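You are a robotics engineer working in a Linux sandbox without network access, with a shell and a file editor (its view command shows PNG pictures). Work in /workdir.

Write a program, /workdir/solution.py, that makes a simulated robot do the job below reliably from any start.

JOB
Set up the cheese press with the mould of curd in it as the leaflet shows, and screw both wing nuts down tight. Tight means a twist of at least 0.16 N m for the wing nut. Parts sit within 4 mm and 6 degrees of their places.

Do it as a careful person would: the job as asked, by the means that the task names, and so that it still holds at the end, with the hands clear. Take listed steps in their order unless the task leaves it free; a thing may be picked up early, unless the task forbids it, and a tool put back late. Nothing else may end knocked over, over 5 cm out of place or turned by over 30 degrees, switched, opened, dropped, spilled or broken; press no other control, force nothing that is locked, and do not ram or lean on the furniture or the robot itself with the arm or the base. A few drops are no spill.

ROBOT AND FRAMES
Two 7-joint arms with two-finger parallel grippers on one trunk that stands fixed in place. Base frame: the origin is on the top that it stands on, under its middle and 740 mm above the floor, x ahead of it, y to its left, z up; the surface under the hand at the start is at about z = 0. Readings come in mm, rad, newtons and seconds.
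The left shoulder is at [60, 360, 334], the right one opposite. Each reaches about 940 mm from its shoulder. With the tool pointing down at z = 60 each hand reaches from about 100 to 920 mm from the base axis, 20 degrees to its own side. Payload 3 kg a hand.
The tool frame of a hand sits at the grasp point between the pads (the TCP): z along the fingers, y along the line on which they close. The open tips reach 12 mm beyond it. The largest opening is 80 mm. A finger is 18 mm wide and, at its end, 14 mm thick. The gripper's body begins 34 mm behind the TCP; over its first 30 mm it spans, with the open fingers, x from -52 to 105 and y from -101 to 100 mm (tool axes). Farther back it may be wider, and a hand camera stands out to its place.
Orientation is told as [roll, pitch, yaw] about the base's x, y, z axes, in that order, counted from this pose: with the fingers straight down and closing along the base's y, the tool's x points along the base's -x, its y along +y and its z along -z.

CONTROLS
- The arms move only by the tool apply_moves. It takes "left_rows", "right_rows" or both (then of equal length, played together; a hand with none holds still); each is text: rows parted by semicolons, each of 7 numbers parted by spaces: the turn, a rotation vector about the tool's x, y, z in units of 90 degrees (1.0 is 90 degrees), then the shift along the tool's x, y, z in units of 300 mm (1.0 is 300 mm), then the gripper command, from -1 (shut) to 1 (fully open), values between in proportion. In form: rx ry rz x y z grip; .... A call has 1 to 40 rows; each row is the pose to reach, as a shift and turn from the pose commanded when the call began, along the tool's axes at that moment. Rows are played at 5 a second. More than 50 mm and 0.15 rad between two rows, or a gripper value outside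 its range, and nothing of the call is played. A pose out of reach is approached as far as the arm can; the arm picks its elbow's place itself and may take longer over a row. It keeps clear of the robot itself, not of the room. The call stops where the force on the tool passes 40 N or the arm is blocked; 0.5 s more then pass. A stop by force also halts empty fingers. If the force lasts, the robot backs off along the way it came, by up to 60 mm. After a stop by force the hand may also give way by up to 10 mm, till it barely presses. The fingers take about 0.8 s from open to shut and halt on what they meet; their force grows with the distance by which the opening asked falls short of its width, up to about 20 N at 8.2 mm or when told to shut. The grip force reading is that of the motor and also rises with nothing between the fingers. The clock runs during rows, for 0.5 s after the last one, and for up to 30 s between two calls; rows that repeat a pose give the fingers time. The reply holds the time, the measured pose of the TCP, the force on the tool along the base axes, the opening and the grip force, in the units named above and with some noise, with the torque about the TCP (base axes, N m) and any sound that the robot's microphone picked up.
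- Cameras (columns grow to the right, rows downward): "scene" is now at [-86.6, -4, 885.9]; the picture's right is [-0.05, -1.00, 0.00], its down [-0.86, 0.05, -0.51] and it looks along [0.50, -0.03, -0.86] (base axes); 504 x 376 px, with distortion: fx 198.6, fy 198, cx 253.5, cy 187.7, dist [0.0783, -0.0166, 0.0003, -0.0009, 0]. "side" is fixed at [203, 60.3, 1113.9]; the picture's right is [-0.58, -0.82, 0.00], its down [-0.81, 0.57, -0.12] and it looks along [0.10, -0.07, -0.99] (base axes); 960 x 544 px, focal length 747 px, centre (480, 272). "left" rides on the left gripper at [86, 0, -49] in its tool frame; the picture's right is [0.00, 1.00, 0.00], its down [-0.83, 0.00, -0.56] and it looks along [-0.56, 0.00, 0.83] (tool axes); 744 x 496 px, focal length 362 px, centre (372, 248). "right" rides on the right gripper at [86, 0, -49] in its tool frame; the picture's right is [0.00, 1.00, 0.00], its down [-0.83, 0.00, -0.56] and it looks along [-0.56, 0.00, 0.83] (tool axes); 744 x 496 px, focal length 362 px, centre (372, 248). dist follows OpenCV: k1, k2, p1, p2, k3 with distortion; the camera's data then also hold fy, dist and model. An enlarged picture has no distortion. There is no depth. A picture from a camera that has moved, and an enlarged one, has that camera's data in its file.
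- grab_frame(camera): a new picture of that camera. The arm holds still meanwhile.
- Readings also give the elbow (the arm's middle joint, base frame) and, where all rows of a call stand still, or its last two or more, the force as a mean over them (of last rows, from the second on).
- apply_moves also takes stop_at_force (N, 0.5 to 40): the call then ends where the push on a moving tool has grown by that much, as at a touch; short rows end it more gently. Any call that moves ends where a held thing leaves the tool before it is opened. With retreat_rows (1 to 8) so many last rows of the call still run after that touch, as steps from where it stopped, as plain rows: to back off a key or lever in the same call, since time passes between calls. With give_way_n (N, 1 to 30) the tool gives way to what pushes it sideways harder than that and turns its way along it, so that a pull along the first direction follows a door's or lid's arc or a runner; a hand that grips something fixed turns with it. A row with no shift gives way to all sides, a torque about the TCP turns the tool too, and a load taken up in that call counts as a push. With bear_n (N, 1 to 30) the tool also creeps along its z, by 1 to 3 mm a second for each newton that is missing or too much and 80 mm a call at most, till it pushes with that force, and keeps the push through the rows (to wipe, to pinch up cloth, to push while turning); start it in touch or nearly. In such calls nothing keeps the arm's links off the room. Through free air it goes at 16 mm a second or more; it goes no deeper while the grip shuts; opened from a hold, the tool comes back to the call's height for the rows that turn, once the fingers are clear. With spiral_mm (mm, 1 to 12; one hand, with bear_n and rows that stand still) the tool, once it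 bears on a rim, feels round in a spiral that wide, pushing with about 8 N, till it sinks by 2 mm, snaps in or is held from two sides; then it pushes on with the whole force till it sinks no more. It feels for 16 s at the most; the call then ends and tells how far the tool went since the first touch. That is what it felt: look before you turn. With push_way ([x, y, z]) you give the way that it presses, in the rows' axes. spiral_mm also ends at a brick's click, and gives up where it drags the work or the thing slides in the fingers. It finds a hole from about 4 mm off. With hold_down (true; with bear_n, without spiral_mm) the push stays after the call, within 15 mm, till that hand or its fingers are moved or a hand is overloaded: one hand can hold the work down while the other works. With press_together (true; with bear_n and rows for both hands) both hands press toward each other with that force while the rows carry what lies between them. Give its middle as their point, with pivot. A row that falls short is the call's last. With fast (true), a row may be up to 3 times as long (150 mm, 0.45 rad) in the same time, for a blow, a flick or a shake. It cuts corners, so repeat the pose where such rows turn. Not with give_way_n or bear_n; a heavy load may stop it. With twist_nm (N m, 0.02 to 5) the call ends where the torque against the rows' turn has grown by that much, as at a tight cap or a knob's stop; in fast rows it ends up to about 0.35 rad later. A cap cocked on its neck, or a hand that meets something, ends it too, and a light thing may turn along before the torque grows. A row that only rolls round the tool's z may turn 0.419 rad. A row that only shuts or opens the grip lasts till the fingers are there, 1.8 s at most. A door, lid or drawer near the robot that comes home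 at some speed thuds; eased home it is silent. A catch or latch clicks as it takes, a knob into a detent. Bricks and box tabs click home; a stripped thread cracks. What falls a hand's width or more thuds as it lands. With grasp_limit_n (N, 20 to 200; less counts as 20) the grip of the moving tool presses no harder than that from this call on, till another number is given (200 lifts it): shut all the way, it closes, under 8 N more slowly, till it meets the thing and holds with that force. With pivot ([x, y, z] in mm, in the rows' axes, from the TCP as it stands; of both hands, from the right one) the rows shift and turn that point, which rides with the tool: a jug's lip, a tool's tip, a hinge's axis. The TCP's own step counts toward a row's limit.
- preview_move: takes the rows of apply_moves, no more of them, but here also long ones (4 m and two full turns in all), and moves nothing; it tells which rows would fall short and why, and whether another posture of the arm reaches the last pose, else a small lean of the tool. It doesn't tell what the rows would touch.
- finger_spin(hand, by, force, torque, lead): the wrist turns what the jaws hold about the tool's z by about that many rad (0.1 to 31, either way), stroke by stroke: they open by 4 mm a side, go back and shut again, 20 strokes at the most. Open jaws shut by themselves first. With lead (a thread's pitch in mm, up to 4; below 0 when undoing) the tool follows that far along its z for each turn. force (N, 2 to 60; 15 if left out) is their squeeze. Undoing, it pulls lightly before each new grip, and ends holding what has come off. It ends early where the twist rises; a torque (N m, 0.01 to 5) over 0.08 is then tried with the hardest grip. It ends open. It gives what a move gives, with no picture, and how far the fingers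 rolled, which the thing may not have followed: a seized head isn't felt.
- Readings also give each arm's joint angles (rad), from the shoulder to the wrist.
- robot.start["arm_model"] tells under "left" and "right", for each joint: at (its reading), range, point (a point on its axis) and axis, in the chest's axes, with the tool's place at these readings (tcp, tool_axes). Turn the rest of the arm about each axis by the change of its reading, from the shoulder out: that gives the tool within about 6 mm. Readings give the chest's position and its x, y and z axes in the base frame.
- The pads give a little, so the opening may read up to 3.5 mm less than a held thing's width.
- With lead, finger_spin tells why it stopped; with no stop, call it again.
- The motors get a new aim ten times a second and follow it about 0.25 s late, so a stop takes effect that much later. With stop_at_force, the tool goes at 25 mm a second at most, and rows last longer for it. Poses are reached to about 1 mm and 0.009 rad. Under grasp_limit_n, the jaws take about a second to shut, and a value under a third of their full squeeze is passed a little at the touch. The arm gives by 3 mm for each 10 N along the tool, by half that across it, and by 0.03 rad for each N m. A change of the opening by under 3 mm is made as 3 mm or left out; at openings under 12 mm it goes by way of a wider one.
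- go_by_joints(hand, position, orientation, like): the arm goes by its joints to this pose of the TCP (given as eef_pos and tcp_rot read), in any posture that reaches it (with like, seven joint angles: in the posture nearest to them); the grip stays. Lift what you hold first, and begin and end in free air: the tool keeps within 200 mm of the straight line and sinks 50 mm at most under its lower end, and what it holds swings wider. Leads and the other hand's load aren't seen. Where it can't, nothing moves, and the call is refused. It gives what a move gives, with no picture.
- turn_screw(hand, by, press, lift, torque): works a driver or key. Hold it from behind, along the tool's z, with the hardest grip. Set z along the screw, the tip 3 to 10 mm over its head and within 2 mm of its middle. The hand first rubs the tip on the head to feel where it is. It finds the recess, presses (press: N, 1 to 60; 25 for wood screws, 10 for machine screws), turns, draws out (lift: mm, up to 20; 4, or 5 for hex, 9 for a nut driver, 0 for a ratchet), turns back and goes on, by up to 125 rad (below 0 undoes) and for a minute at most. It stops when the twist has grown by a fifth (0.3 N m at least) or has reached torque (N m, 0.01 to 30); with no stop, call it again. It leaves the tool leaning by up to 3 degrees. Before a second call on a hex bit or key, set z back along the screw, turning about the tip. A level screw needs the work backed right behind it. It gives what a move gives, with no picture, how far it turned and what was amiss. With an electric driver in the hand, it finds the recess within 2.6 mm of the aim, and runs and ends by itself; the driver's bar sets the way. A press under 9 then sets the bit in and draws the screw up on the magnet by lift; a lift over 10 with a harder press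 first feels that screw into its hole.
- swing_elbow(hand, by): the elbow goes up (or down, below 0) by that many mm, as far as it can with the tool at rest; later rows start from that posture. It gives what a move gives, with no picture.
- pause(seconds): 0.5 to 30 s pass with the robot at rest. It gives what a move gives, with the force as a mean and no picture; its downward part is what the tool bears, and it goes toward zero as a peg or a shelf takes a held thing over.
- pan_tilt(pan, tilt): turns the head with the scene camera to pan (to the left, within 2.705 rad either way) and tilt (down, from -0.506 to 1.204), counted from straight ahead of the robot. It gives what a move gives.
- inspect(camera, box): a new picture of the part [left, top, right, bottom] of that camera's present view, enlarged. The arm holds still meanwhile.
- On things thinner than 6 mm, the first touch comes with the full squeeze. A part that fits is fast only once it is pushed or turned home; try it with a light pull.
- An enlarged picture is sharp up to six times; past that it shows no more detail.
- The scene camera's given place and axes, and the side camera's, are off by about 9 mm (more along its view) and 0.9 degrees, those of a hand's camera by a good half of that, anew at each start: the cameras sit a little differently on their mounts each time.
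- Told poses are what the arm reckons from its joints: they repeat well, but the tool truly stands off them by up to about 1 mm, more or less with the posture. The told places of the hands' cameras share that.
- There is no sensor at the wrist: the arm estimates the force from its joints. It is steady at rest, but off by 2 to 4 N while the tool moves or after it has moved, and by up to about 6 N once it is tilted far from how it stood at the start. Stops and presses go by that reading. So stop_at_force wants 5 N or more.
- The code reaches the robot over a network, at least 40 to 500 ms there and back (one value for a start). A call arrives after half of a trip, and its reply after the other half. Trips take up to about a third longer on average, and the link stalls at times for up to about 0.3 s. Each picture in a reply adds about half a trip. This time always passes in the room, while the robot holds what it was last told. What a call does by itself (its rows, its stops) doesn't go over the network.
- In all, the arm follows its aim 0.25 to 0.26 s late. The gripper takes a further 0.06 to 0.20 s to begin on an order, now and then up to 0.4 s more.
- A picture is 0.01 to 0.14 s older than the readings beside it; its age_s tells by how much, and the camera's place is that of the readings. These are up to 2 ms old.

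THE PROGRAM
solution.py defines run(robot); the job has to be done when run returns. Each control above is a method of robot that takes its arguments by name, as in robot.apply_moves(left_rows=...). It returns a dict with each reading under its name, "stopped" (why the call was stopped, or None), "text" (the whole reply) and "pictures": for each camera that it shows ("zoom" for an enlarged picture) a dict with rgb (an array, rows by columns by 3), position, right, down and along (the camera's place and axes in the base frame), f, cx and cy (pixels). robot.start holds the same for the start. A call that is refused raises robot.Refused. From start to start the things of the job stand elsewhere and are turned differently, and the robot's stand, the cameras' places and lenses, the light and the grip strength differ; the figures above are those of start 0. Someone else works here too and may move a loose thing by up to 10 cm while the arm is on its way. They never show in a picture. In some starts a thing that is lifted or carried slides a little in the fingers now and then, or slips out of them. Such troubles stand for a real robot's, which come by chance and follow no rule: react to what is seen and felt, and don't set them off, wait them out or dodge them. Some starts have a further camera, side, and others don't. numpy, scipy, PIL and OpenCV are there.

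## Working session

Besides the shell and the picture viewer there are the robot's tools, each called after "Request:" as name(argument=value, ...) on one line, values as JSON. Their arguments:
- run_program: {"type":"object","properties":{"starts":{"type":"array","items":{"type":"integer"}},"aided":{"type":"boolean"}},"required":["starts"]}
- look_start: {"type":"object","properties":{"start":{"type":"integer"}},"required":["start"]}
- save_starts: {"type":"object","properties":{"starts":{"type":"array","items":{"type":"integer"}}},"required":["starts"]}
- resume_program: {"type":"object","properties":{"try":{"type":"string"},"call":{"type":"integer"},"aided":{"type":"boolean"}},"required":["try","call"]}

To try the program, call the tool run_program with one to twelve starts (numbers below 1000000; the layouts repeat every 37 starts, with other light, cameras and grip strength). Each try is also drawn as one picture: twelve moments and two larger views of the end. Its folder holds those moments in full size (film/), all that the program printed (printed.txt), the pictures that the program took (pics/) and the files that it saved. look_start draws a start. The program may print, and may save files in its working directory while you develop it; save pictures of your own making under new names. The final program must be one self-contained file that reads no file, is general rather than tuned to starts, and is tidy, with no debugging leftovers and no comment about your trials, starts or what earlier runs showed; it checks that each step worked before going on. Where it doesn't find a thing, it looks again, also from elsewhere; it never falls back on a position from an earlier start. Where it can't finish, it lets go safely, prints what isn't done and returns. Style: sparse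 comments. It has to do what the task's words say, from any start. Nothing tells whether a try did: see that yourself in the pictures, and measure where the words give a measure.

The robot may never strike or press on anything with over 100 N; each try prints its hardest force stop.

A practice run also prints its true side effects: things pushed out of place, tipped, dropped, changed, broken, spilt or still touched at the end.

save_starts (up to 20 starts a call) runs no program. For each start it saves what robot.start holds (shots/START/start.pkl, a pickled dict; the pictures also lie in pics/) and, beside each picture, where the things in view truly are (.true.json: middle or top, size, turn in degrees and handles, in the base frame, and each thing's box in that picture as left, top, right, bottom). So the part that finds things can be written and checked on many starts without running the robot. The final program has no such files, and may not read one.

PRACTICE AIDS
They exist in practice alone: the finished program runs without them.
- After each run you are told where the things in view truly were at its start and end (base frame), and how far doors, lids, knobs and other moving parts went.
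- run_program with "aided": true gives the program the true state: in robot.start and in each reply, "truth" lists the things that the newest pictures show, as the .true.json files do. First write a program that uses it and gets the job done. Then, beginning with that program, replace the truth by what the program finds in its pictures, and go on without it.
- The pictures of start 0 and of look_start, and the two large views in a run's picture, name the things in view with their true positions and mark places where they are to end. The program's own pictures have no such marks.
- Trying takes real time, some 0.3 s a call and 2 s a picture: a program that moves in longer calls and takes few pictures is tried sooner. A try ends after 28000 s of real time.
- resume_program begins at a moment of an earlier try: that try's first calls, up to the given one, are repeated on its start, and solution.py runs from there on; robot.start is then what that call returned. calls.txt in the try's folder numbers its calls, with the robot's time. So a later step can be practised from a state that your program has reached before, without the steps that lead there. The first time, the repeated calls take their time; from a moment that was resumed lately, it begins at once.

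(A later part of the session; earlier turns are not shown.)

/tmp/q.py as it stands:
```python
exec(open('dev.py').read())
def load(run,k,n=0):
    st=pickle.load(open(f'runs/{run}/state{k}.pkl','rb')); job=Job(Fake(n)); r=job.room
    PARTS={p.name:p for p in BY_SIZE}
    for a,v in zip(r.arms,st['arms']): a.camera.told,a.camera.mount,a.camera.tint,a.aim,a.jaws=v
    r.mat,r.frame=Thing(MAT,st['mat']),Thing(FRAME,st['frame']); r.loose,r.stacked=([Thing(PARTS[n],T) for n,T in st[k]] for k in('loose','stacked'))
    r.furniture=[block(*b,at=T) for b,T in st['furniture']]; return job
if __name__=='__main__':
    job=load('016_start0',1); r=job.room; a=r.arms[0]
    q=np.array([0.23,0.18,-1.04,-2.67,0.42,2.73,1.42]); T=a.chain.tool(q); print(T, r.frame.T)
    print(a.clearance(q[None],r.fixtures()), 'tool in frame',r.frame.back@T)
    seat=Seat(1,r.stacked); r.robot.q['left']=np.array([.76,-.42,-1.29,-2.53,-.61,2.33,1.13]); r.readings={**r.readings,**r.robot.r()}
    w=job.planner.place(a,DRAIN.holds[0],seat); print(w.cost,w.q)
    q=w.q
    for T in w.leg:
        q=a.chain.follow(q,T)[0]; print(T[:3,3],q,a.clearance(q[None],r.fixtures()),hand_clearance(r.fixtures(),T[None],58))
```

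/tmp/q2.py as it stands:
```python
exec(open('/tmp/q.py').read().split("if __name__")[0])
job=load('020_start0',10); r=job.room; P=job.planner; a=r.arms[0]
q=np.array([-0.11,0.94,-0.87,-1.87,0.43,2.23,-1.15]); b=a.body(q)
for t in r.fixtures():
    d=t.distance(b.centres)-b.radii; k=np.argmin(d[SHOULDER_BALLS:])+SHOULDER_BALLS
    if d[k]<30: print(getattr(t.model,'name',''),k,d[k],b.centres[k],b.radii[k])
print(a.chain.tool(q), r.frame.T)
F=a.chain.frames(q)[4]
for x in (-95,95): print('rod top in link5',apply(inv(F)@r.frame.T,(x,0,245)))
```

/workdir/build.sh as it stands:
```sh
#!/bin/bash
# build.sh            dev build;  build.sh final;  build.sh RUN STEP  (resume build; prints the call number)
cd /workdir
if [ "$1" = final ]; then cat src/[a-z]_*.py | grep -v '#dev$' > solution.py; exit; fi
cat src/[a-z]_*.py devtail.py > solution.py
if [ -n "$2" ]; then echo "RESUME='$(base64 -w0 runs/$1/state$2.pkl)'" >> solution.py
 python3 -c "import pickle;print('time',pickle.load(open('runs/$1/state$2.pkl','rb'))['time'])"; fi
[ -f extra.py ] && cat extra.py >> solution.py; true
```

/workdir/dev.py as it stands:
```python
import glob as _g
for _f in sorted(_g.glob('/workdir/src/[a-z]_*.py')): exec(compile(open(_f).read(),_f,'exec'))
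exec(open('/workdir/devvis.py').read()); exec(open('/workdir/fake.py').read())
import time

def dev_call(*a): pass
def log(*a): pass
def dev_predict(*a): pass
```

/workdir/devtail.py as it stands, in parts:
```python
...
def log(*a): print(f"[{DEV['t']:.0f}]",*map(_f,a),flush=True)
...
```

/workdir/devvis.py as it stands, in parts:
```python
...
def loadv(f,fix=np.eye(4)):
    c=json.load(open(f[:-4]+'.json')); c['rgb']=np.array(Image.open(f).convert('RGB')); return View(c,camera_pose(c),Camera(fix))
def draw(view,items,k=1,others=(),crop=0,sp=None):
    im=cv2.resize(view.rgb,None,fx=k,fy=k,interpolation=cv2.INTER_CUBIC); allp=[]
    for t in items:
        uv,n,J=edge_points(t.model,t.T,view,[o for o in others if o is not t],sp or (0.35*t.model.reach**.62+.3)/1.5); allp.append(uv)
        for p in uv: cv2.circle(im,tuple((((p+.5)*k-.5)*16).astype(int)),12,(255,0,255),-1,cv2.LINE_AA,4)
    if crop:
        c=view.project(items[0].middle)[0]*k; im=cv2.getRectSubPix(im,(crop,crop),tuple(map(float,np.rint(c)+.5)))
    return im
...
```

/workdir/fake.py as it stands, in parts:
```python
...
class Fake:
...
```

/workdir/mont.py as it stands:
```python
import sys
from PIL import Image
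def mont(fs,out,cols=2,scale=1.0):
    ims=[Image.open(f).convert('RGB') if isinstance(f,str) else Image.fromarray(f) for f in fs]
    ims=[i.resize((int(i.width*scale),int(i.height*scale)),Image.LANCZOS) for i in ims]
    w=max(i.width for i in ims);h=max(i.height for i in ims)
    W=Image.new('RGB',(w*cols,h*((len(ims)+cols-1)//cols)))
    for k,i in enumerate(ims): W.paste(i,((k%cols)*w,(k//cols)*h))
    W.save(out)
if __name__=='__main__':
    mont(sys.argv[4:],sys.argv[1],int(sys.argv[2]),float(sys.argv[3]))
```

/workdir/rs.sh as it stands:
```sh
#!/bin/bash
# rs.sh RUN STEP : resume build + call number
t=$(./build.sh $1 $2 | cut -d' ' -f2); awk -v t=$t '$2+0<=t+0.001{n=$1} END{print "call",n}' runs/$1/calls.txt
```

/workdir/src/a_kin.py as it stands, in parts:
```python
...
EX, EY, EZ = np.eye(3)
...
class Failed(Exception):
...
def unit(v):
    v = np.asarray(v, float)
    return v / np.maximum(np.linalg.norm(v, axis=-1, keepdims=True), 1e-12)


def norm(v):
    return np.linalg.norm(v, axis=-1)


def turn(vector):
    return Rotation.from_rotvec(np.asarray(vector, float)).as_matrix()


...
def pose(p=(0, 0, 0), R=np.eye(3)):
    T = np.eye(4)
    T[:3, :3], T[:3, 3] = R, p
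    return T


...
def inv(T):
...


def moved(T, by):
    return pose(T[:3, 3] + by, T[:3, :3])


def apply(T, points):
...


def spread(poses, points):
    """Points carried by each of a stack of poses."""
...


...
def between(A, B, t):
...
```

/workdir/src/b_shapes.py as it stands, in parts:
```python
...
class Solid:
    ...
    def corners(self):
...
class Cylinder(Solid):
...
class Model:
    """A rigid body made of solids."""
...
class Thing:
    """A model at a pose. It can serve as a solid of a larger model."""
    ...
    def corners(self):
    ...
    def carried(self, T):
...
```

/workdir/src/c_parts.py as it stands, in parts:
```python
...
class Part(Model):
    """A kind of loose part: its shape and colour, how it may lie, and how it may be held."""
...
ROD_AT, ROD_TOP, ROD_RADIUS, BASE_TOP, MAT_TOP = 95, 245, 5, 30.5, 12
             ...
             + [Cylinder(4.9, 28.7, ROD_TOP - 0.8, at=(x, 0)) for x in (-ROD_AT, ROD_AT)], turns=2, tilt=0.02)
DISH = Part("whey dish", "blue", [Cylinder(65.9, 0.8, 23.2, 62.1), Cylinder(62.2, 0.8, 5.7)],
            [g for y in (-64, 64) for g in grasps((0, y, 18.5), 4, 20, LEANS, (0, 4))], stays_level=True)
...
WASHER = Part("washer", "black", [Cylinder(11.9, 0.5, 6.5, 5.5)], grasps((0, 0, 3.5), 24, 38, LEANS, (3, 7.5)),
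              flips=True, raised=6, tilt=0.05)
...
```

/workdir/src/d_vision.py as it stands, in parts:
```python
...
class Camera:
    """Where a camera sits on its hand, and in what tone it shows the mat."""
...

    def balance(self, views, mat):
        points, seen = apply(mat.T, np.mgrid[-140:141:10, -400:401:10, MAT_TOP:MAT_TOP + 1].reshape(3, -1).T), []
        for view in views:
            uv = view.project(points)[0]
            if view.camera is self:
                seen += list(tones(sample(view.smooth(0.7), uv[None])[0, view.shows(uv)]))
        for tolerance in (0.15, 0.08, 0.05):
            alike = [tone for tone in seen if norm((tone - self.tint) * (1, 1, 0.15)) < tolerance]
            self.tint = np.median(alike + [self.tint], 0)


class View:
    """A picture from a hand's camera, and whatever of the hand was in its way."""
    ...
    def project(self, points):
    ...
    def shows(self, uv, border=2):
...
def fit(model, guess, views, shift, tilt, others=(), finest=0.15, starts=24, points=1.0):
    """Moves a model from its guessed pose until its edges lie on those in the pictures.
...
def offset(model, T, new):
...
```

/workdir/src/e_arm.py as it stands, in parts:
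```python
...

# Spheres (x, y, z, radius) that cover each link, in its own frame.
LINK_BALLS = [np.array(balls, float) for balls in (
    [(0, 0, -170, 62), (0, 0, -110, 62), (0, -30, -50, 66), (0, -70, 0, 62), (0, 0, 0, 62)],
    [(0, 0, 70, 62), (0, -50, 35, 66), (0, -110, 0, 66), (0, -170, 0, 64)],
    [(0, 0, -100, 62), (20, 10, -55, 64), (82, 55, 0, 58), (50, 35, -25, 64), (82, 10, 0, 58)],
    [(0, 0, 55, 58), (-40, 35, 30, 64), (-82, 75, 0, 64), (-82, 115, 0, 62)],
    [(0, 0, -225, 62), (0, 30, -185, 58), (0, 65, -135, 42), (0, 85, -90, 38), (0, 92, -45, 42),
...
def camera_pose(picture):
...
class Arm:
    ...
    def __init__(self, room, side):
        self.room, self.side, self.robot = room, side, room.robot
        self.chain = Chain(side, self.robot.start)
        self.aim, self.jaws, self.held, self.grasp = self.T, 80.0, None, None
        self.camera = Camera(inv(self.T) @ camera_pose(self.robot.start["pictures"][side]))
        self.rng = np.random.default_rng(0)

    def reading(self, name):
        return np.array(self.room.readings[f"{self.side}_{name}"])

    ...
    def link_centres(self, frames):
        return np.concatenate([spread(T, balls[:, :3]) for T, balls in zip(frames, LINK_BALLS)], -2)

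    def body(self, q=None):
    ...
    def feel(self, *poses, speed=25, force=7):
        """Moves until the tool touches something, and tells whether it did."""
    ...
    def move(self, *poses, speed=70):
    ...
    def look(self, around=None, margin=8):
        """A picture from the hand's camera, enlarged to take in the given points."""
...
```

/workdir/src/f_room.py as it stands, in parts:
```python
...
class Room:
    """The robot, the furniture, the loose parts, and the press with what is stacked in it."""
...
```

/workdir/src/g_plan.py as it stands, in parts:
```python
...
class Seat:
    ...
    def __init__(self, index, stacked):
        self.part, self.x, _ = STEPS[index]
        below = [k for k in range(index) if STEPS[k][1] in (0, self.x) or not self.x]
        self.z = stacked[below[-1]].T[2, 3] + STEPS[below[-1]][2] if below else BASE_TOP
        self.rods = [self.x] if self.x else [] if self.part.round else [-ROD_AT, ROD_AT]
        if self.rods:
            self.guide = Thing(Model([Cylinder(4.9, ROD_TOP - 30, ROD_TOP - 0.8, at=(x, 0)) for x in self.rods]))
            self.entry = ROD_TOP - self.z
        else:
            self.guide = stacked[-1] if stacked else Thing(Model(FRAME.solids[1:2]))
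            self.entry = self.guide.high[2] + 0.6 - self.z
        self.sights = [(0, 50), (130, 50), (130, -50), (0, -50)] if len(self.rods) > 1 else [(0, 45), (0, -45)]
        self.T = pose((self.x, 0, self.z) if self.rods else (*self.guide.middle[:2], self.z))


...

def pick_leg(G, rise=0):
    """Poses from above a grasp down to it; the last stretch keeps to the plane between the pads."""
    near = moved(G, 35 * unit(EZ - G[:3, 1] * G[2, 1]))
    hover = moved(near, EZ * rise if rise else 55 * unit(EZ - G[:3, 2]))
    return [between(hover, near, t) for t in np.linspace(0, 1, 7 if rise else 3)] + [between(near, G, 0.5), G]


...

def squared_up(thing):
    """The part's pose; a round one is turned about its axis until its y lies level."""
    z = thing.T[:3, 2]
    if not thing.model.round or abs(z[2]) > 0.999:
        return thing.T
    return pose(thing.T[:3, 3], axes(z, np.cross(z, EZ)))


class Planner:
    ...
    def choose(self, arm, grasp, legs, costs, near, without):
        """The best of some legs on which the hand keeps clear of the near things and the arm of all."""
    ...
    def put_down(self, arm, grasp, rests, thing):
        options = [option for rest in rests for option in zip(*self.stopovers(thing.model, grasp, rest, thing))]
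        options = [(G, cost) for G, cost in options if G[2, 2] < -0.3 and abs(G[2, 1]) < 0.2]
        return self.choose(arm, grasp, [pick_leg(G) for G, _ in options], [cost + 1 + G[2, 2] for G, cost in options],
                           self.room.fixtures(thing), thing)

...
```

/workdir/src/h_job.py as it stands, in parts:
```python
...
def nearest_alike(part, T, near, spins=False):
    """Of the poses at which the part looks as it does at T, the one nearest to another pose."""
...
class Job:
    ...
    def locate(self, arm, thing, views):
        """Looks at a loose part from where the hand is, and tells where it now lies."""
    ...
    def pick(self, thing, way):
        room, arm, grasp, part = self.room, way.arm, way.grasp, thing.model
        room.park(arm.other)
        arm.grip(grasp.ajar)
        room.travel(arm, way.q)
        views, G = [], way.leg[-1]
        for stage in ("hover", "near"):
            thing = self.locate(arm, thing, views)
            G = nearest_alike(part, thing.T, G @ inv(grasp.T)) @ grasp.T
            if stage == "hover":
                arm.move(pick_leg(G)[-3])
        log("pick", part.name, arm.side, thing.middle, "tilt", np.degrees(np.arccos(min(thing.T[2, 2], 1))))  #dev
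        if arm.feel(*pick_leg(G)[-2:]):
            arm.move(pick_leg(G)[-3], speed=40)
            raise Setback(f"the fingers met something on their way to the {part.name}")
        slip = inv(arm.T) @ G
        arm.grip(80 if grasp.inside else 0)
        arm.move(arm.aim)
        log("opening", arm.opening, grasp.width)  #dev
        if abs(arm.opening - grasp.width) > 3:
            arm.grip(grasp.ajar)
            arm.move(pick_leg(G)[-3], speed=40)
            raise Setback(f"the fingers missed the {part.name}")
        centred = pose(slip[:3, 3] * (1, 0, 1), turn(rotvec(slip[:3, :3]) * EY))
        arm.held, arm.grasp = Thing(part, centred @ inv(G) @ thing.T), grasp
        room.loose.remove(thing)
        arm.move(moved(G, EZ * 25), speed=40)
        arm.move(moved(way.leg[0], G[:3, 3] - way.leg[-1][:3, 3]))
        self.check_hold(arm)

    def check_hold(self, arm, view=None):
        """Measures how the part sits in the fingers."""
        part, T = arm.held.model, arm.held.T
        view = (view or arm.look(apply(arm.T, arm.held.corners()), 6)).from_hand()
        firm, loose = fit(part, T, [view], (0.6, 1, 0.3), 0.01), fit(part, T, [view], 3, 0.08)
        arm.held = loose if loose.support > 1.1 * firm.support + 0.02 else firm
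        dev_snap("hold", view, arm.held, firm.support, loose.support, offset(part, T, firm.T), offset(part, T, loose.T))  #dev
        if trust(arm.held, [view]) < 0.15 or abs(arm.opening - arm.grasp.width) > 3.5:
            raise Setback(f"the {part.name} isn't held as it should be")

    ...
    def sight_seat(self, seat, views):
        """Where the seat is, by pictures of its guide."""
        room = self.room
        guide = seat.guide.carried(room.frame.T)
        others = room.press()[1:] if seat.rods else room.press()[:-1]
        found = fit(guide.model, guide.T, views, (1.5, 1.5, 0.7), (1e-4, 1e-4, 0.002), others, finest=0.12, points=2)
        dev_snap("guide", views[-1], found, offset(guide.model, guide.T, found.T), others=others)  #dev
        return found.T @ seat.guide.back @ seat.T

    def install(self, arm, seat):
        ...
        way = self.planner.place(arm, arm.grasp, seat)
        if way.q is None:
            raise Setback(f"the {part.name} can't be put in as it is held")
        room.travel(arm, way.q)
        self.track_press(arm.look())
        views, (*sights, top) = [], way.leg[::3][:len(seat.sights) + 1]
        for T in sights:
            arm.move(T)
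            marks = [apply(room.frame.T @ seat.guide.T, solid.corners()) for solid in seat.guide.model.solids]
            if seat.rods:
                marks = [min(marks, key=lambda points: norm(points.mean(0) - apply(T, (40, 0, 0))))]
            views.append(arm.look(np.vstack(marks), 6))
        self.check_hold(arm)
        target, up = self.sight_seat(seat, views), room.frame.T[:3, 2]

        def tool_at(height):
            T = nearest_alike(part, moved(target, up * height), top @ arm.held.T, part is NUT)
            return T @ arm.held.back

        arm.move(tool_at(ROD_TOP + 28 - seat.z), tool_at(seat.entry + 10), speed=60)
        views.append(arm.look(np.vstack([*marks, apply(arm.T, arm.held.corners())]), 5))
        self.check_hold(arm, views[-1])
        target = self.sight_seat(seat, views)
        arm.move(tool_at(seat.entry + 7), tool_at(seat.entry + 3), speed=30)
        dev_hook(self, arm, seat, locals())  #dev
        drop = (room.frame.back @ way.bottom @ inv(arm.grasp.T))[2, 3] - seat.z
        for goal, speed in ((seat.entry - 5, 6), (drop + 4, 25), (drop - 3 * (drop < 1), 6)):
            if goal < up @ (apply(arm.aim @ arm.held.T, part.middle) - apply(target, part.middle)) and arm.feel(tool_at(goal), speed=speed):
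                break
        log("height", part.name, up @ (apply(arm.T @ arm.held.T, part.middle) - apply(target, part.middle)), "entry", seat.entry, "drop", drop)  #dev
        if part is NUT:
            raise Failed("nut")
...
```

View /workdir/v/m.jpg

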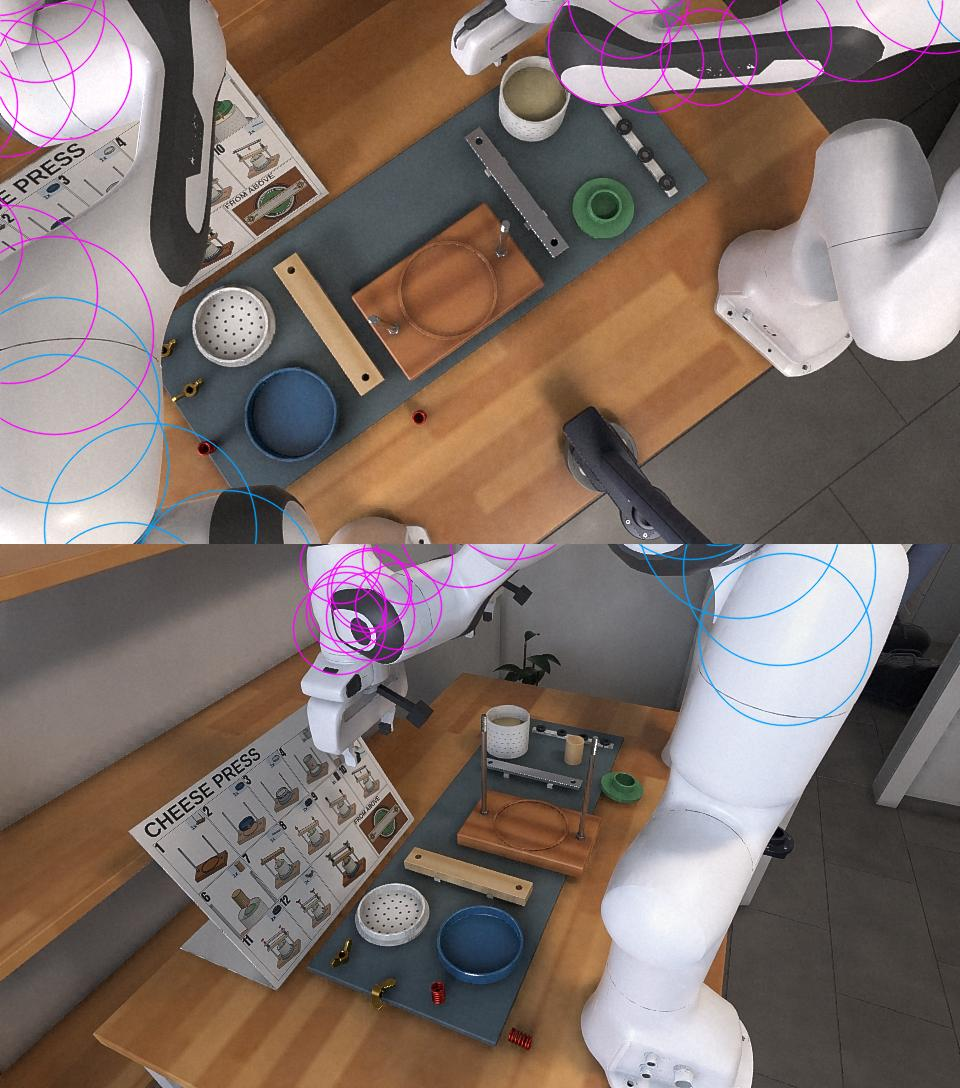

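```bash
cd /workdir; python3 - <<'E'
s=open('src/e_arm.py').read()
s=s.replace("# Spheres (x, y, z, radius) that cover each link, in its own frame.","# Spheres (x, y, z, radius) that cover each link of the right arm, in its own frame. The left arm is its mirror image.")
s=s.replace("""        self.rng = np.random.default_rng(0)
""","""        self.rng = np.random.default_rng(0)
        mirror = 1 if side == "right" else -1
        self.links = [balls[:, :3] * ((1, 1, mirror) if k % 2 else (1, mirror, 1)) for k, balls in enumerate(LINK_BALLS)]
""")
s=s.replace("[spread(T, balls[:, :3]) for T, balls in zip(frames, LINK_BALLS)]","[spread(T, centres) for T, centres in zip(frames, self.links)]")
open('src/e_arm.py','w').write(s)
E
cat > /tmp/o.py <<'E'
exec(open('dev.py').read())
ims=[]
for n in range(37):
    f=f'shots/{n}/pics/000_side.png'
    if not os.path.exists(f): continue
    r=Room(Fake(n)); v=loadv(f); im=v.rgb.copy()
    for a in r.arms:
        b=a.body(); uv,d=v.project(b.centres)
        for k in range(0,len(b.radii)):
            if d[k]>100: cv2.circle(im,tuple(uv[k].astype(int)),int(b.radii[k]*v.f/d[k]),(255,0,255) if 18<=k<29 else (0,160,255),1,cv2.LINE_AA)
    ims.append(im)
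    if len(ims)==6: break
mont(ims,'v/m.jpg',2,.75)
E
python3 /tmp/o.py;  OMP_NUM_THREADS=1 python3 /tmp/q2.py | head -6
```

```text
 77 21.426663948009015 [371.045 -84.042  48.433] 15.0
 77 27.389814419882015 [371.045 -84.042  48.433] 15.0
metal bar 77 18.61362216820116 [371.045 -84.042  48.433] 15.0
frame 77 -5.460683038509405 [371.045 -84.042  48.433] 15.0
spring 23 9.331186749801951 [359.106 -77.07  284.618] 52.0
[[  -0.91    -0.007   -0.415  372.617]
```

View /workdir/v/m.jpg

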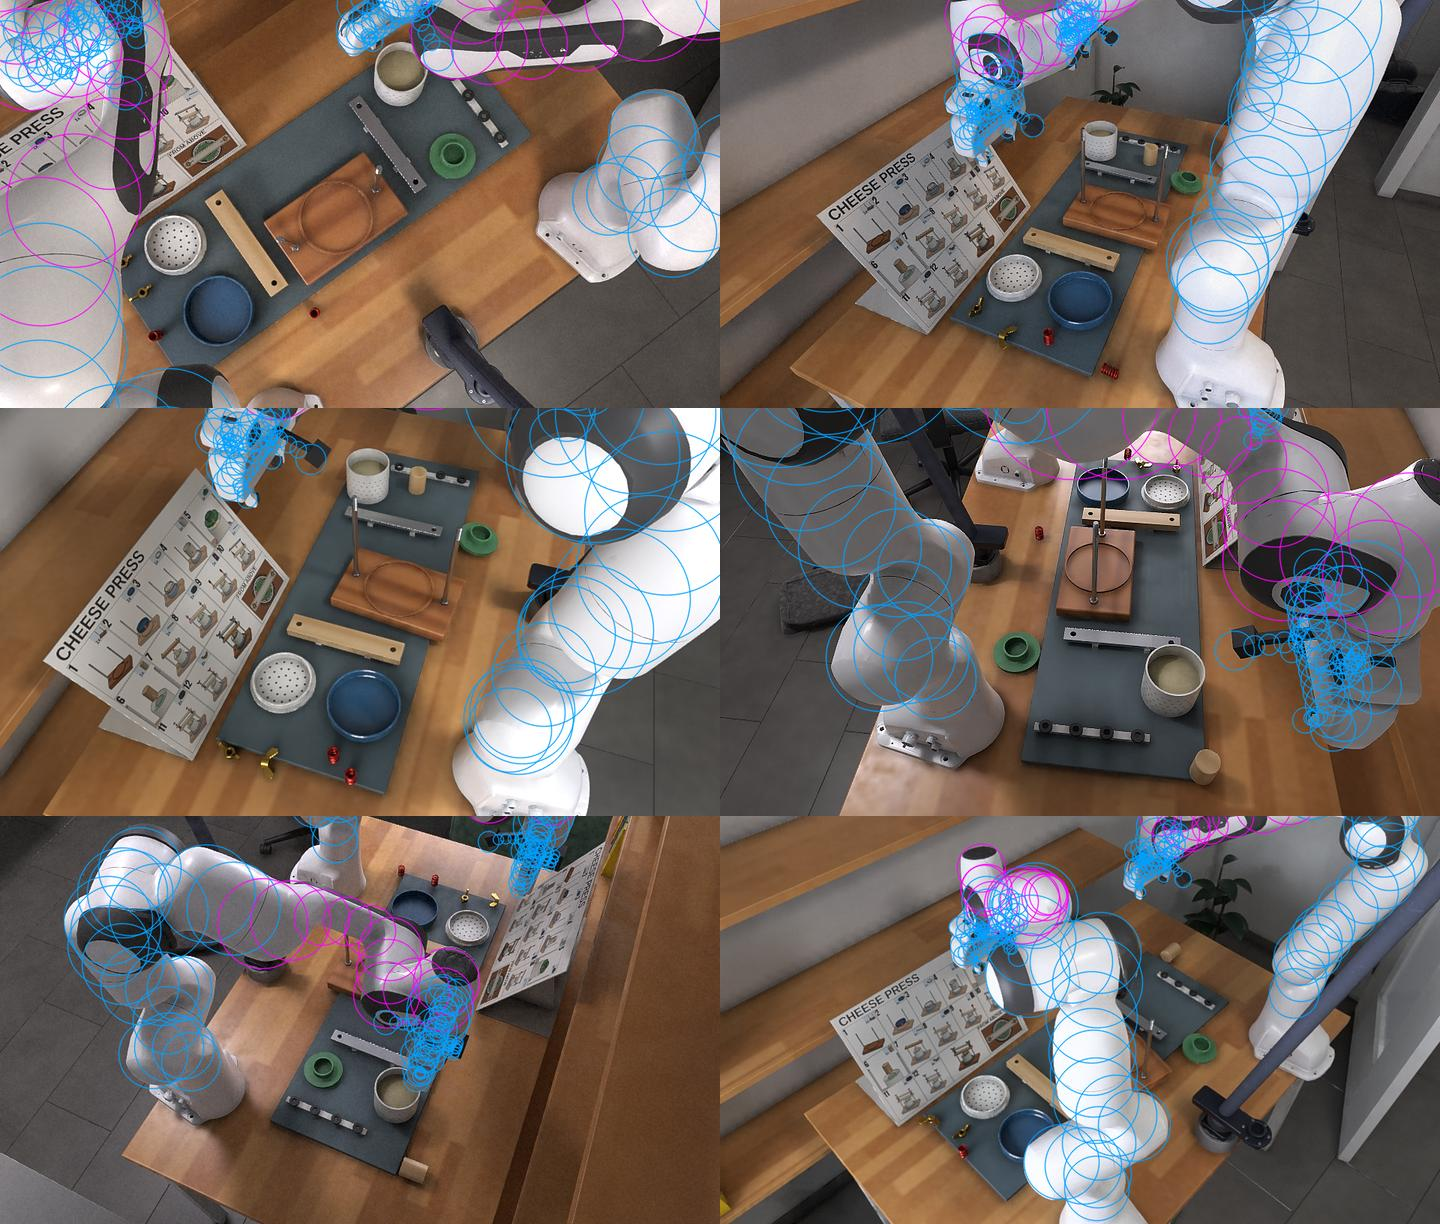

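```bash
cd /workdir; ls runs/020_start0/pics | head -40 | tr '\n' ' '; cat runs/020_start0/pics/$(ls runs/020_start0/pics | grep json | sed -n 6p); grep -n "inspect\|grab" runs/020_start0/calls.txt | awk '$2>300' | head -20 | tr '\n' ';'
```

```text
246_left.json 246_left.png 248_left.json 248_left.png 255_left.json 255_left.png 259_left.json 259_left.png 261_zoom.json 261_zoom.png 263_zoom.json 263_zoom.png 266_zoom.json 266_zoom.png 268_zoom.json 268_zoom.png 269_left.json 269_left.png 271_left.json 271_left.png 278_left.json 278_left.png 280_left.json 280_left.png 288_zoom.json 288_zoom.png 290_zoom.json 290_zoom.png 296_zoom.json 296_zoom.png 300_right.json 300_right.png 302_zoom.json 302_zoom.png 304_zoom.json 304_zoom.png 305_zoom.json 305_zoom.png 307_zoom.json 307_zoom.png {"position": [370.0, -36.1, 383.1], "right": [1.0, -0.0023, -0.0015], "down": [-0.0021, -0.9943, 0.1067], "along": [-0.0017, -0.1067, -0.9943], "f": 1794.2, "cx": 1068.9, "cy": 183.5, "age_s": 0.038}212:212 300.8 s grab_frame;218:218 308.5 s grab_frame;222:222 313.5 s grab_frame;224:224 314.4 s inspect;226:226 317.0 s inspect;228:228 319.3 s inspect;230:230 321.9 s inspect;231:231 322.0 s grab_frame;233:233 324.1 s grab_frame;240:240 333.2 s grab_frame;242:242 334.7 s grab_frame;249:249 352.6 s inspect;251:251 354.1 s inspect;257:257 361.0 s inspect;260:260 364.9 s grab_frame;262:262 365.7 s inspect;264:264 367.8 s inspect;265:265 367.8 s inspect;267:267 369.8 s inspect;273:273 375.4 s inspect;
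```

```bash
cd /workdir; cat > /tmp/r.py <<'E'
exec(open('dev.py').read())
st=pickle.load(open('runs/020_start0/state6.pkl','rb')); F=st['frame']
groups={}
for f in sorted(glob.glob('runs/020_start0/pics/*zoom.png')):
    c=json.load(open(f[:-4]+'.json'))
    for x in(-95,95):
        v=loadv(f); p=apply(F,(x,0,245)); uv,d=v.project(p)
        if v.shows(uv,100) and d<200 and c['f']>1200: print(f,x,uv,d,c['f'],np.degrees(np.arccos(unit(v.eye-p)[2])))
E
python3 /tmp/r.py;  cd runs/020_start0/pics; python3 /workdir/mont.py /workdir/v/m.jpg 3 0.6 261_zoom.png 263_zoom.png 266_zoom.png 268_zoom.png 302_zoom.png 304_zoom.png
```

```text
runs/020_start0/pics/261_zoom.png 95 [353.954 255.34 ] 122.25503629314849 1794.2 27.520819383587238
runs/020_start0/pics/263_zoom.png -95 [350.167 257.826] 127.8504919253339 1794.2 23.40684997040793
runs/020_start0/pics/266_zoom.png -95 [386.543 259.725] 128.1502828101404 1794.2 22.254612554594658
runs/020_start0/pics/268_zoom.png 95 [391.27 248.25] 121.17733904781343 1806.2 26.777234734038107
runs/020_start0/pics/302_zoom.png 95 [357.269 250.674] 127.93483184278045 1794.2 22.87073296117043
runs/020_start0/pics/304_zoom.png 95 [521.122 251.681] 127.43681736146576 1806.2 23.40043298308882
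runs/020_start0/pics/307_zoom.png 95 [440.758 191.009] 109.93859850300107 1409.1 22.328404659399833
runs/020_start0/pics/315_zoom.png 95 [201.052 351.167] 127.21433130093995 1812.3 23.39926397501265
runs/020_start0/pics/332_zoom.png -95 [334.048 264.942] 128.37737458548523 1806.2 23.386648493408178
runs/020_start0/pics/334_zoom.png -95 [493.822 269.491] 127.81746771711735 1806.2 22.69095156595864
runs/020_start0/pics/337_zoom.png -95 [412.71  208.051] 109.36828568872693 1409.1 22.593885622300462
runs/020_start0/pics/348_zoom.png -95 [183.633 377.053] 127.49676548675157 1806.2 23.361320311188884
runs/020_start0/pics/368_zoom.png 95 [345.768 327.177] 133.43942395046236 1806.2 42.93894457864132
runs/020_start0/pics/370_zoom.png 95 [487.955 329.238] 133.99333647843955 1806.2 42.826247135364845
runs/020_start0/pics/405_zoom.png -95 [356.231 294.1  ] 136.87838537908402 1806.2 30.878173475638558
runs/020_start0/pics/407_zoom.png -95 [371.26  302.337] 137.07323742310888 1806.2 31.856121912556798
runs/020_start0/pics/416_zoom.png -95 [355.298 390.386] 141.1899625131335 1812.3 26.18175821468213
runs/020_start0/pics/418_zoom.png -95 [295.788 393.832] 137.20118246570038 1794.2 31.200652352838386
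```

View /workdir/v/m.jpg

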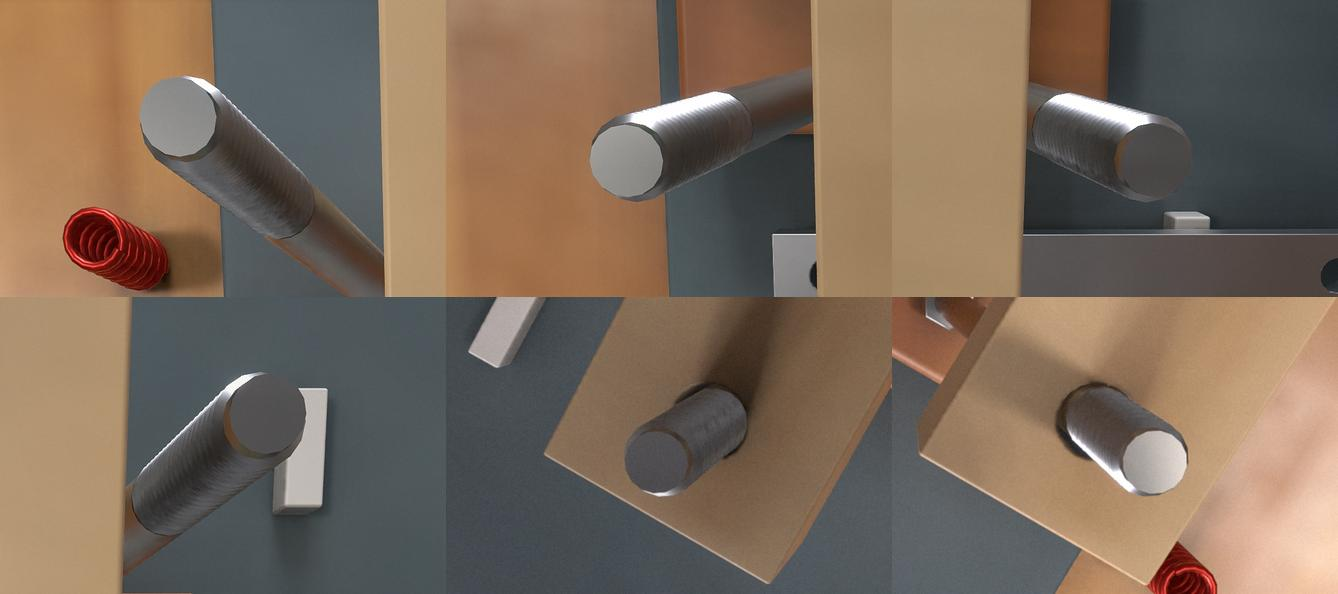

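```bash
cd /workdir; cat > /tmp/r.py <<'E'
exec(open('dev.py').read())
st=pickle.load(open('runs/020_start0/state6.pkl','rb')); F=st['frame']
cams=[]
for v in st['arms']: c=Camera(v[0]); c.mount=v[1]; cams.append(c)
def V(k):
    f=f'runs/020_start0/pics/{k}_zoom.png'; c=json.load(open(f[:-4]+'.json')); c['rgb']=np.array(Image.open(f).convert('RGB'))
    cam=cams[SIDE[k]]; return View(c,camera_pose(c)@inv(cam.told),cam)
pairs=[(95,261,268,0),(-95,263,266,0),(95,302,304,1),(-95,332,334,1),(95,368,370,1),(-95,405,407,0)]
SIDE={k:p[3] for p in pairs for k in p[1:3]}; VS={k:V(k) for k in SIDE}
def model(rt,ch,L,r): return Model([Cylinder(rt,245-ch,245),Cylinder(r,245-L,245-ch)])
def score(p,show=False):
    m=model(*p); s=[]; ims=[]
    for x,a,b,_ in pairs:
        T=F@pose((x,0,0)); f=fit(m,T,[VS[a],VS[b]],(1.5,1.5,1),(1e-4,1e-4,1e-4),finest=.1,points=3); s.append(f.support)
        if show: print(x,a,round(f.support,2),offset(m,T,f.T)[:3]); ims+=[draw(VS[a],[f],sp=1)]
    if show: mont(ims,'v/m.jpg',3,.6)
    return np.mean(s)
p=np.array([4.2,1.5,30,5.0]); best=score(p); print(best)
for rnd,steps in enumerate(([.15,.4,1.5,.1],[.08,.2,.7,.05],[.04,.1,.3,.03])):
    for k in range(4):
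        for sg in(1,-1):
            while True:
                t=p.copy(); t[k]+=sg*steps[k]; s=score(t)
                if s>best: best,p=s,t
                else: break
    print(p,best)
score(p,True)
E
OMP_NUM_THREADS=1 python3 /tmp/r.py
```

```text
0.512412017349433
[ 4.05  2.3  30.    5.  ] 0.5756265448580652
[ 3.97  2.3  29.3   5.  ] 0.5936593651120118
[ 3.97  2.1  29.6   5.  ] 0.6002805060679828
95 261 0.61 [-0.355  0.179  0.253]
-95 263 0.68 [-0.094  0.021  0.362]
95 302 0.62 [-0.177  0.429 -0.166]
-95 332 0.53 [-0.037  0.531 -0.786]
95 368 0.49 [ 0.565  0.312 -0.027]
-95 405 0.67 [-0.562  0.442  1.018]
```

View /workdir/v/m.jpg

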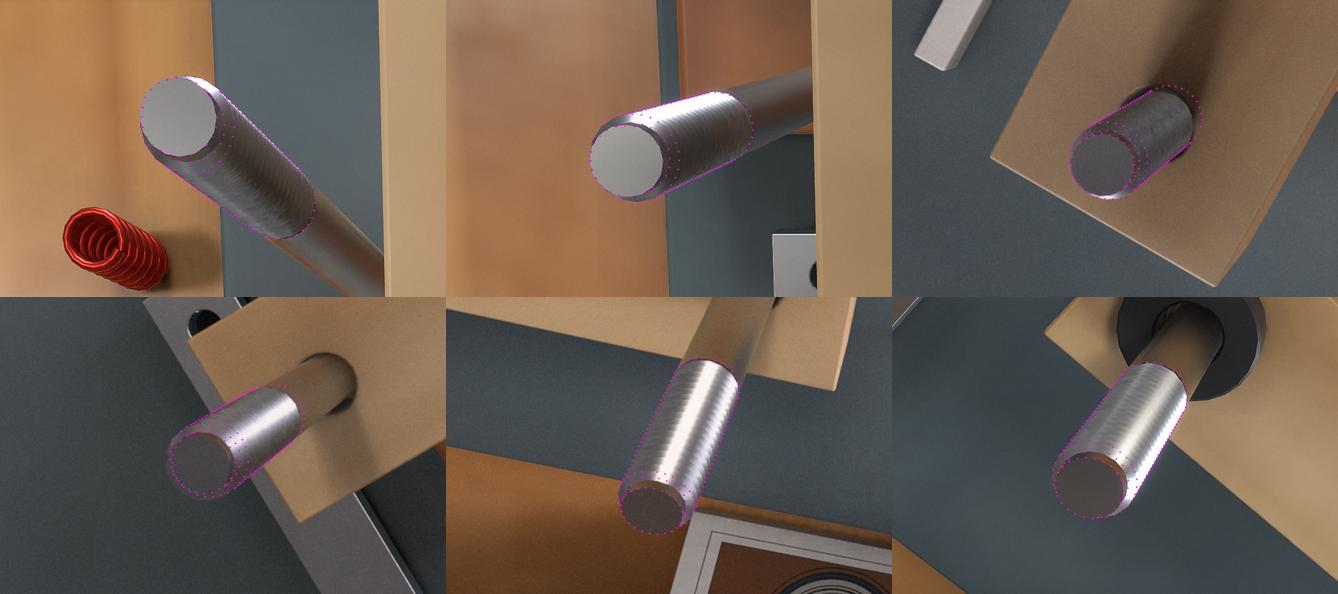

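```bash
cd /workdir; sed -i 's/Cylinder(rt,245-ch,245)/Cylinder(rt,244.99,245)/; s/p=np.array(\[4.2,1.5,30,5.0\])/p=np.array([4.1,.9,30,5.0])/' /tmp/r.py; OMP_NUM_THREADS=1 python3 /tmp/r.py
```

```text
0.5145945506212014
[ 3.95  2.1  30.    5.  ] 0.5881333301971736
[ 3.95  2.3  29.3   5.  ] 0.5965055276023911
[ 3.99  2.3  29.6   5.  ] 0.6075310606313049
95 261 0.61 [-0.379  0.166  0.306]
-95 263 0.69 [-0.103  0.022  0.404]
95 302 0.67 [-0.166  0.43  -0.132]
-95 332 0.54 [-0.048  0.512 -0.664]
95 368 0.46 [ 0.562  0.308 -0.003]
-95 405 0.67 [-0.552  0.437  0.991]
```

```bash
cd /workdir; python3 - <<'E'
s=open('src/g_plan.py').read()
s=s.replace("""            self.guide = Thing(Model([Cylinder(4.9, ROD_TOP - 30, ROD_TOP - 0.8, at=(x, 0)) for x in self.rods]))
""","""            self.guide = Thing(Model([Thing(THREAD, pose((x, 0, ROD_TOP))) for x in self.rods]))
""")
a=s.index("def pick_leg"); b=s.index("def squared_up")
s=s[:a]+'''def hops(stops, count=3):
    return [a + (b - a) * k / count for a, b in zip(stops, stops[1:]) for k in range(count)]


def near_pose(G):
    """A pose just over a grasp, from which the way to it keeps to the plane between the pads."""
    return moved(G, 35 * unit(EZ - G[:3, 1] * G[2, 1]))


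def pick_leg(G, rise=0):
    """Two poses to look from, the pose between them, and the way down to a grasp; three poses make each hop."""
    near = near_pose(G)
    top = moved(near, EZ * rise if rise else 45 * unit(EZ - G[:3, 2]))
    return (hops([moved(top, 42 * G[:3, 1]), moved(top, -42 * G[:3, 1]), top])
            + hops([top, near], 6 if rise else 2) + hops([near, G], 2) + [G])


def place_leg(G, up, height, sights):
    """Poses to look from, each so far ahead of and beside the top pose; that pose; and the way down to the seat."""
    top, across = moved(G, up * height), G[:3, 1]
    ahead = np.cross(across, up)
    stops = [moved(top, ahead * (x - 30 * G[:3, 2] @ ahead) + across * y) for x, y in sights]
    return hops(stops + [top]) + hops([top, G], 7) + [G]


'''+s[b:]
s=s.replace("""        return self.choose(arm, grasp, [pick_leg(G) for G, _ in options]""","""        return self.choose(arm, grasp, [pick_leg(G)[6:] for G, _ in options]""")
open('src/g_plan.py','w').write(s)
s=open('src/c_parts.py').read()
s=s.replace("DISH = Part(","THREAD = Model([Cylinder(4, -0.01, 0), Cylinder(5, -29.6, -2.3)])\nDISH = Part(")
open('src/c_parts.py','w').write(s)
s=open('src/h_job.py').read()
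a=s.index("        views, G = [], way.leg[-1]"); b=s.index("        log(\"pick\"")
s=s[:a]+'''        views, G = [], way.leg[-1]
        for stops in ([], [way.leg[3]], [way.leg[6], None]):
            arm.move(*[near_pose(G) if T is None else T for T in stops])
            thing = self.locate(arm, thing, views)
            G = nearest_alike(part, thing.T, G @ inv(grasp.T)) @ grasp.T
'''+s[b:]
s=s.replace("arm.feel(*pick_leg(G)[-2:])","arm.feel(between(near_pose(G), G, 0.3), G)").replace("pick_leg(G)[-3]","near_pose(G)")
s=s.replace("""        arm.move(moved(way.leg[0], G[:3, 3] - way.leg[-1][:3, 3]))
        self.check_hold(arm)
""","""        arm.move(moved(way.leg[6], G[:3, 3] - way.leg[-1][:3, 3]))
        self.check_hold(arm)
        off_centre = apply(arm.held.T, grasp.T[:3, 3])[1]
        if abs(off_centre) < 2.5:
            arm.camera.shift_near_field(-0.7 * off_centre * EY)
            arm.held = arm.held.carried(pose(-0.7 * off_centre * EY))
""")
s=s.replace("loose.support > 1.1 * firm.support + 0.02","loose.support > 1.25 * firm.support + 0.03")
s=s.replace("""        views.append(arm.look(np.vstack([*marks, apply(arm.T, arm.held.corners())]), 5))
        self.check_hold(arm, views[-1])
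        target = self.sight_seat(seat, views)
""","""        self.check_hold(arm)
""")
s=s.replace("(1.5, 1.5, 0.7), (1e-4, 1e-4, 0.002), others, finest=0.12, points=2)","1.5, (1e-4, 1e-4, 0.004), others, finest=0.1, points=3)")
s=s.replace("""            marks = [apply(room.frame.T @ seat.guide.T, solid.corners()) for solid in seat.guide.model.solids]""","""            marks = [apply(room.frame.T @ seat.guide.T, solid.corners()) for solid in seat.guide.model.solids]""")
open('src/h_job.py','w').write(s)
s=open('src/d_vision.py').read()
s=s.replace('''    def balance(self, views, mat):''','''    def shift_near_field(self, by):
        """Shifts what is seen at the fingers by so much (tool axes), and leaves what is seen from afar."""
        eye, far = self.mount[:3, 3], apply(self.mount, 450 * EZ)
        R = turn(np.cross(eye - far, by) / 450 / (450 - norm(eye)))
        self.mount = pose(far - R @ far, R) @ self.mount

    def balance(self, views, mat):''')
open('src/d_vision.py','w').write(s)
E
cat > extra.py <<'E'
def dev_hook(job,arm,seat,L):
    if seat.part is not WASHER: return
    tool_at=L['tool_at']; F=job.room.frame.T; part=seat.part; A=arm.aim[:3,:3]; X=unit(A[:,0]*(1,1,0)); Y=unit(A[:,1]*(1,1,0))
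    def where():
        d=apply(arm.T@arm.held.T,(0,0,0))-L['target'][:3,3]; return np.array([d@X,d@Y,d[2]-seat.entry])
    for dx,dy in ((0,0),(.6,0),(1.2,0),(1.8,0),(-.6,0),(-1.2,0),(-1.8,0),(0,.6),(0,1.2),(0,1.8),(0,-.6),(0,-1.2),(0,-1.8)):
        D=X*dx+Y*dy
        arm.move(moved(tool_at(seat.entry+2.5),D),speed=30); w0=where()
        t=arm.feel(moved(tool_at(seat.entry-4),D),speed=5,force=5)
        log('try',dx,dy,w0,'touch' if t else 'IN',where(),arm.reading('wrist_force'))
        arm.move(moved(tool_at(seat.entry+3),D),speed=20)
    job.check_hold(arm)
    raise Failed('end')
E
./rs.sh 020_start0 6
```

```text
call 241
```

Request:
resume_program(try="020_start0", call=241)

```text
start 0: the program crashed; ended at 420 s after 68 calls; force stops 0; side effects: press washer3 is still touched; picture: runs/021_start0/film.png
truly, at the start (base frame, mm): cheese press frame middle [318.0, 40.0, 135.0], turned -90.0 degrees; whey dish middle [305.0, 325.0, 24.0], turned -90.0 degrees; drain plate middle [462.0, 325.0, 23.0], turned -90.0 degrees; mould of curd middle [472.0, -225.0, 55.0], turned -90.0 degrees; round follower middle [285.0, -220.0, 26.0], turned -90.0 degrees; pusher block middle [442.0, -374.0, 40.0], turned 29.0 degrees; wooden press bar middle [380.0, 208.0, 31.0], turned 0.0 degrees; metal top bar middle [380.0, -128.0, 26.0], turned 0.0 degrees; thick washer middle [260.0, -320.0, 24.0], turned -90.0 degrees; thick washer middle [366.0, -320.0, 24.0], turned -90.0 degrees; pressure spring middle [194.0, 180.0, 16.0], turned -24.0 degrees; thick washer middle [313.0, -320.0, 24.0], turned -90.0 degrees; thick washer middle [419.0, -320.0, 24.0], turned -90.0 degrees; pressure spring middle [336.0, 449.0, 28.0], turned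 -32.0 degrees; wing nut middle [420.0, 427.0, 24.0], turned -90.0 degrees; wing nut middle [490.0, 427.0, 24.0], turned -90.0 degrees
truly, at the end (base frame, mm): cheese press frame middle [318.0, 40.0, 135.0], turned -90.0 degrees; whey dish middle [318.0, 40.0, 55.0], turned 119.0 degrees; drain plate middle [320.0, 40.0, 59.0], turned -77.0 degrees; mould of curd middle [321.0, 40.0, 98.0], turned -77.0 degrees; round follower middle [321.0, 41.0, 125.0], turned -3.0 degrees; pusher block middle [321.0, 41.0, 148.0], turned 94.0 degrees; wooden press bar middle [318.0, 41.0, 185.0], turned -90.0 degrees; metal top bar middle [380.0, -128.0, 26.0], turned 0.0 degrees; thick washer middle [260.0, -320.0, 24.0], turned -90.0 degrees; thick washer middle [366.0, -320.0, 24.0], turned -90.0 degrees; pressure spring middle [194.0, 180.0, 16.0], turned -24.0 degrees; thick washer middle [313.0, -320.0, 24.0], turned -90.0 degrees; thick washer middle [320.0, 136.0, 263.0], turned 50.0 degrees; pressure spring middle [336.0, 449.0, 28.0], turned -32.0 degrees; wing nut middle [420.0, 427.0, 24.0], turned -90.0 degrees; wing nut middle [490.0, 427.0, 24.0], turned -90.0 degrees

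[385]   stop apply_moves the force on the tool changed by as much as was as [ 0.   0.  -0.2]
[385] try 1.20 0 [ 0.9  -0.24  3.03] touch [ 1.37 -0.66  0.33] [ 0.   0.  -0.2]
[389]   stop apply_moves the force on the tool changed by as much as was as [ 1.5 -0.7 -0.1]
[389] try 1.80 0 [1.82 0.15 2.72] touch [2.17 0.37 0.42] [ 1.5 -0.7 -0.1]
[392]   stop apply_moves the force on the tool changed by as much as was as [ 1.   0.8 -0.5]
[392] try -0.60 0 [ 0.15 -0.33  2.82] touch [-0.23 -0.09  0.22] [ 1.   0.8 -0.5]
[395]   stop apply_moves the force on the tool changed by as much as was as [ 1.3 -0.7  0.2]
[395] try -1.20 0 [-0.76 -0.79  2.72] touch [-1.33 -0.2   0.62] [ 1.3 -0.7  0.2]
[398]   stop apply_moves the force on the tool changed by as much as was as [ 1.7 -0.1 -0.4]
[398] try -1.80 0 [-1.28 -0.28  2.92] touch [-1.47 -0.16  0.52] [ 1.7 -0.1 -0.4]
[402] try 0 0.60 [-0.04  1.18  2.63] IN [-0.23  0.94 -4.16] [ 0.7 -0.2 -0.8]
[405] try 0 1.20 [-0.24  1.16  2.34] IN [-0.14  0.99 -3.56] [ 1.4  0.7 -0.3]
[409] try 0 1.80 [0.11 2.5  2.53] IN [-0.15  2.02 -3.56] [ 1.7  0.4 -0.8]
[412]   stop apply_moves the force on the tool changed by as much as was as [ 1.6 -0.3  0.3]
[412] try 0 -0.60 [ 0.33 -0.24  2.44] touch [0.02 0.06 0.13] [ 1.6 -0.3  0.3]
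[416]   stop apply_moves the force on the tool changed by as much as was as [ 1.   0.3 -0.1]
[416] try 0 -1.20 [-0.38 -1.25  3.12] touch [-0.19 -2.18  0.62] [ 1.   0.3 -0.1]
[419]   stop apply_moves the force on the tool changed by as much as was as [ 1.4  0.9 -0.4]
[419] try 0 -1.80 [ 0.68 -1.65  2.84] touch [ 0.29 -1.76  0.64] [ 1.4  0.9 -0.4]
[420]   s9 hold 0.77/67 0.77 0.81 [ 0.71 -0.02  0.08 -0.51 -0.42 -0.3 ] [ 0.7  -0.01  0.09 -1.65 -0.8  -0.95]
Traceback (most recent call last):
  File "solution.py", line 1761, in run
    dev_job(robot).run()  #dev
    ~~~~~~~~~~~~~~~~~~^^
  File "solution.py", line 1757, in run
    self.do_step(index)
    ~~~~~~~~~~~~^^^^^^^
  File "solution.py", line 1743, in do_step
    return self.install(way.arm, seat)
           ~~~~~~~~~~~~^^^^^^^^^^^^^^^
  File "solution.py", line 1716, in install
    dev_hook(self, arm, seat, locals())  #dev
    ~~~~~~~~^^^^^^^^^^^^^^^^^^^^^^^^^^^
  File "solution.py", line 1819, in dev_hook
    raise Failed('end')
<run_path>.Failed: end
```

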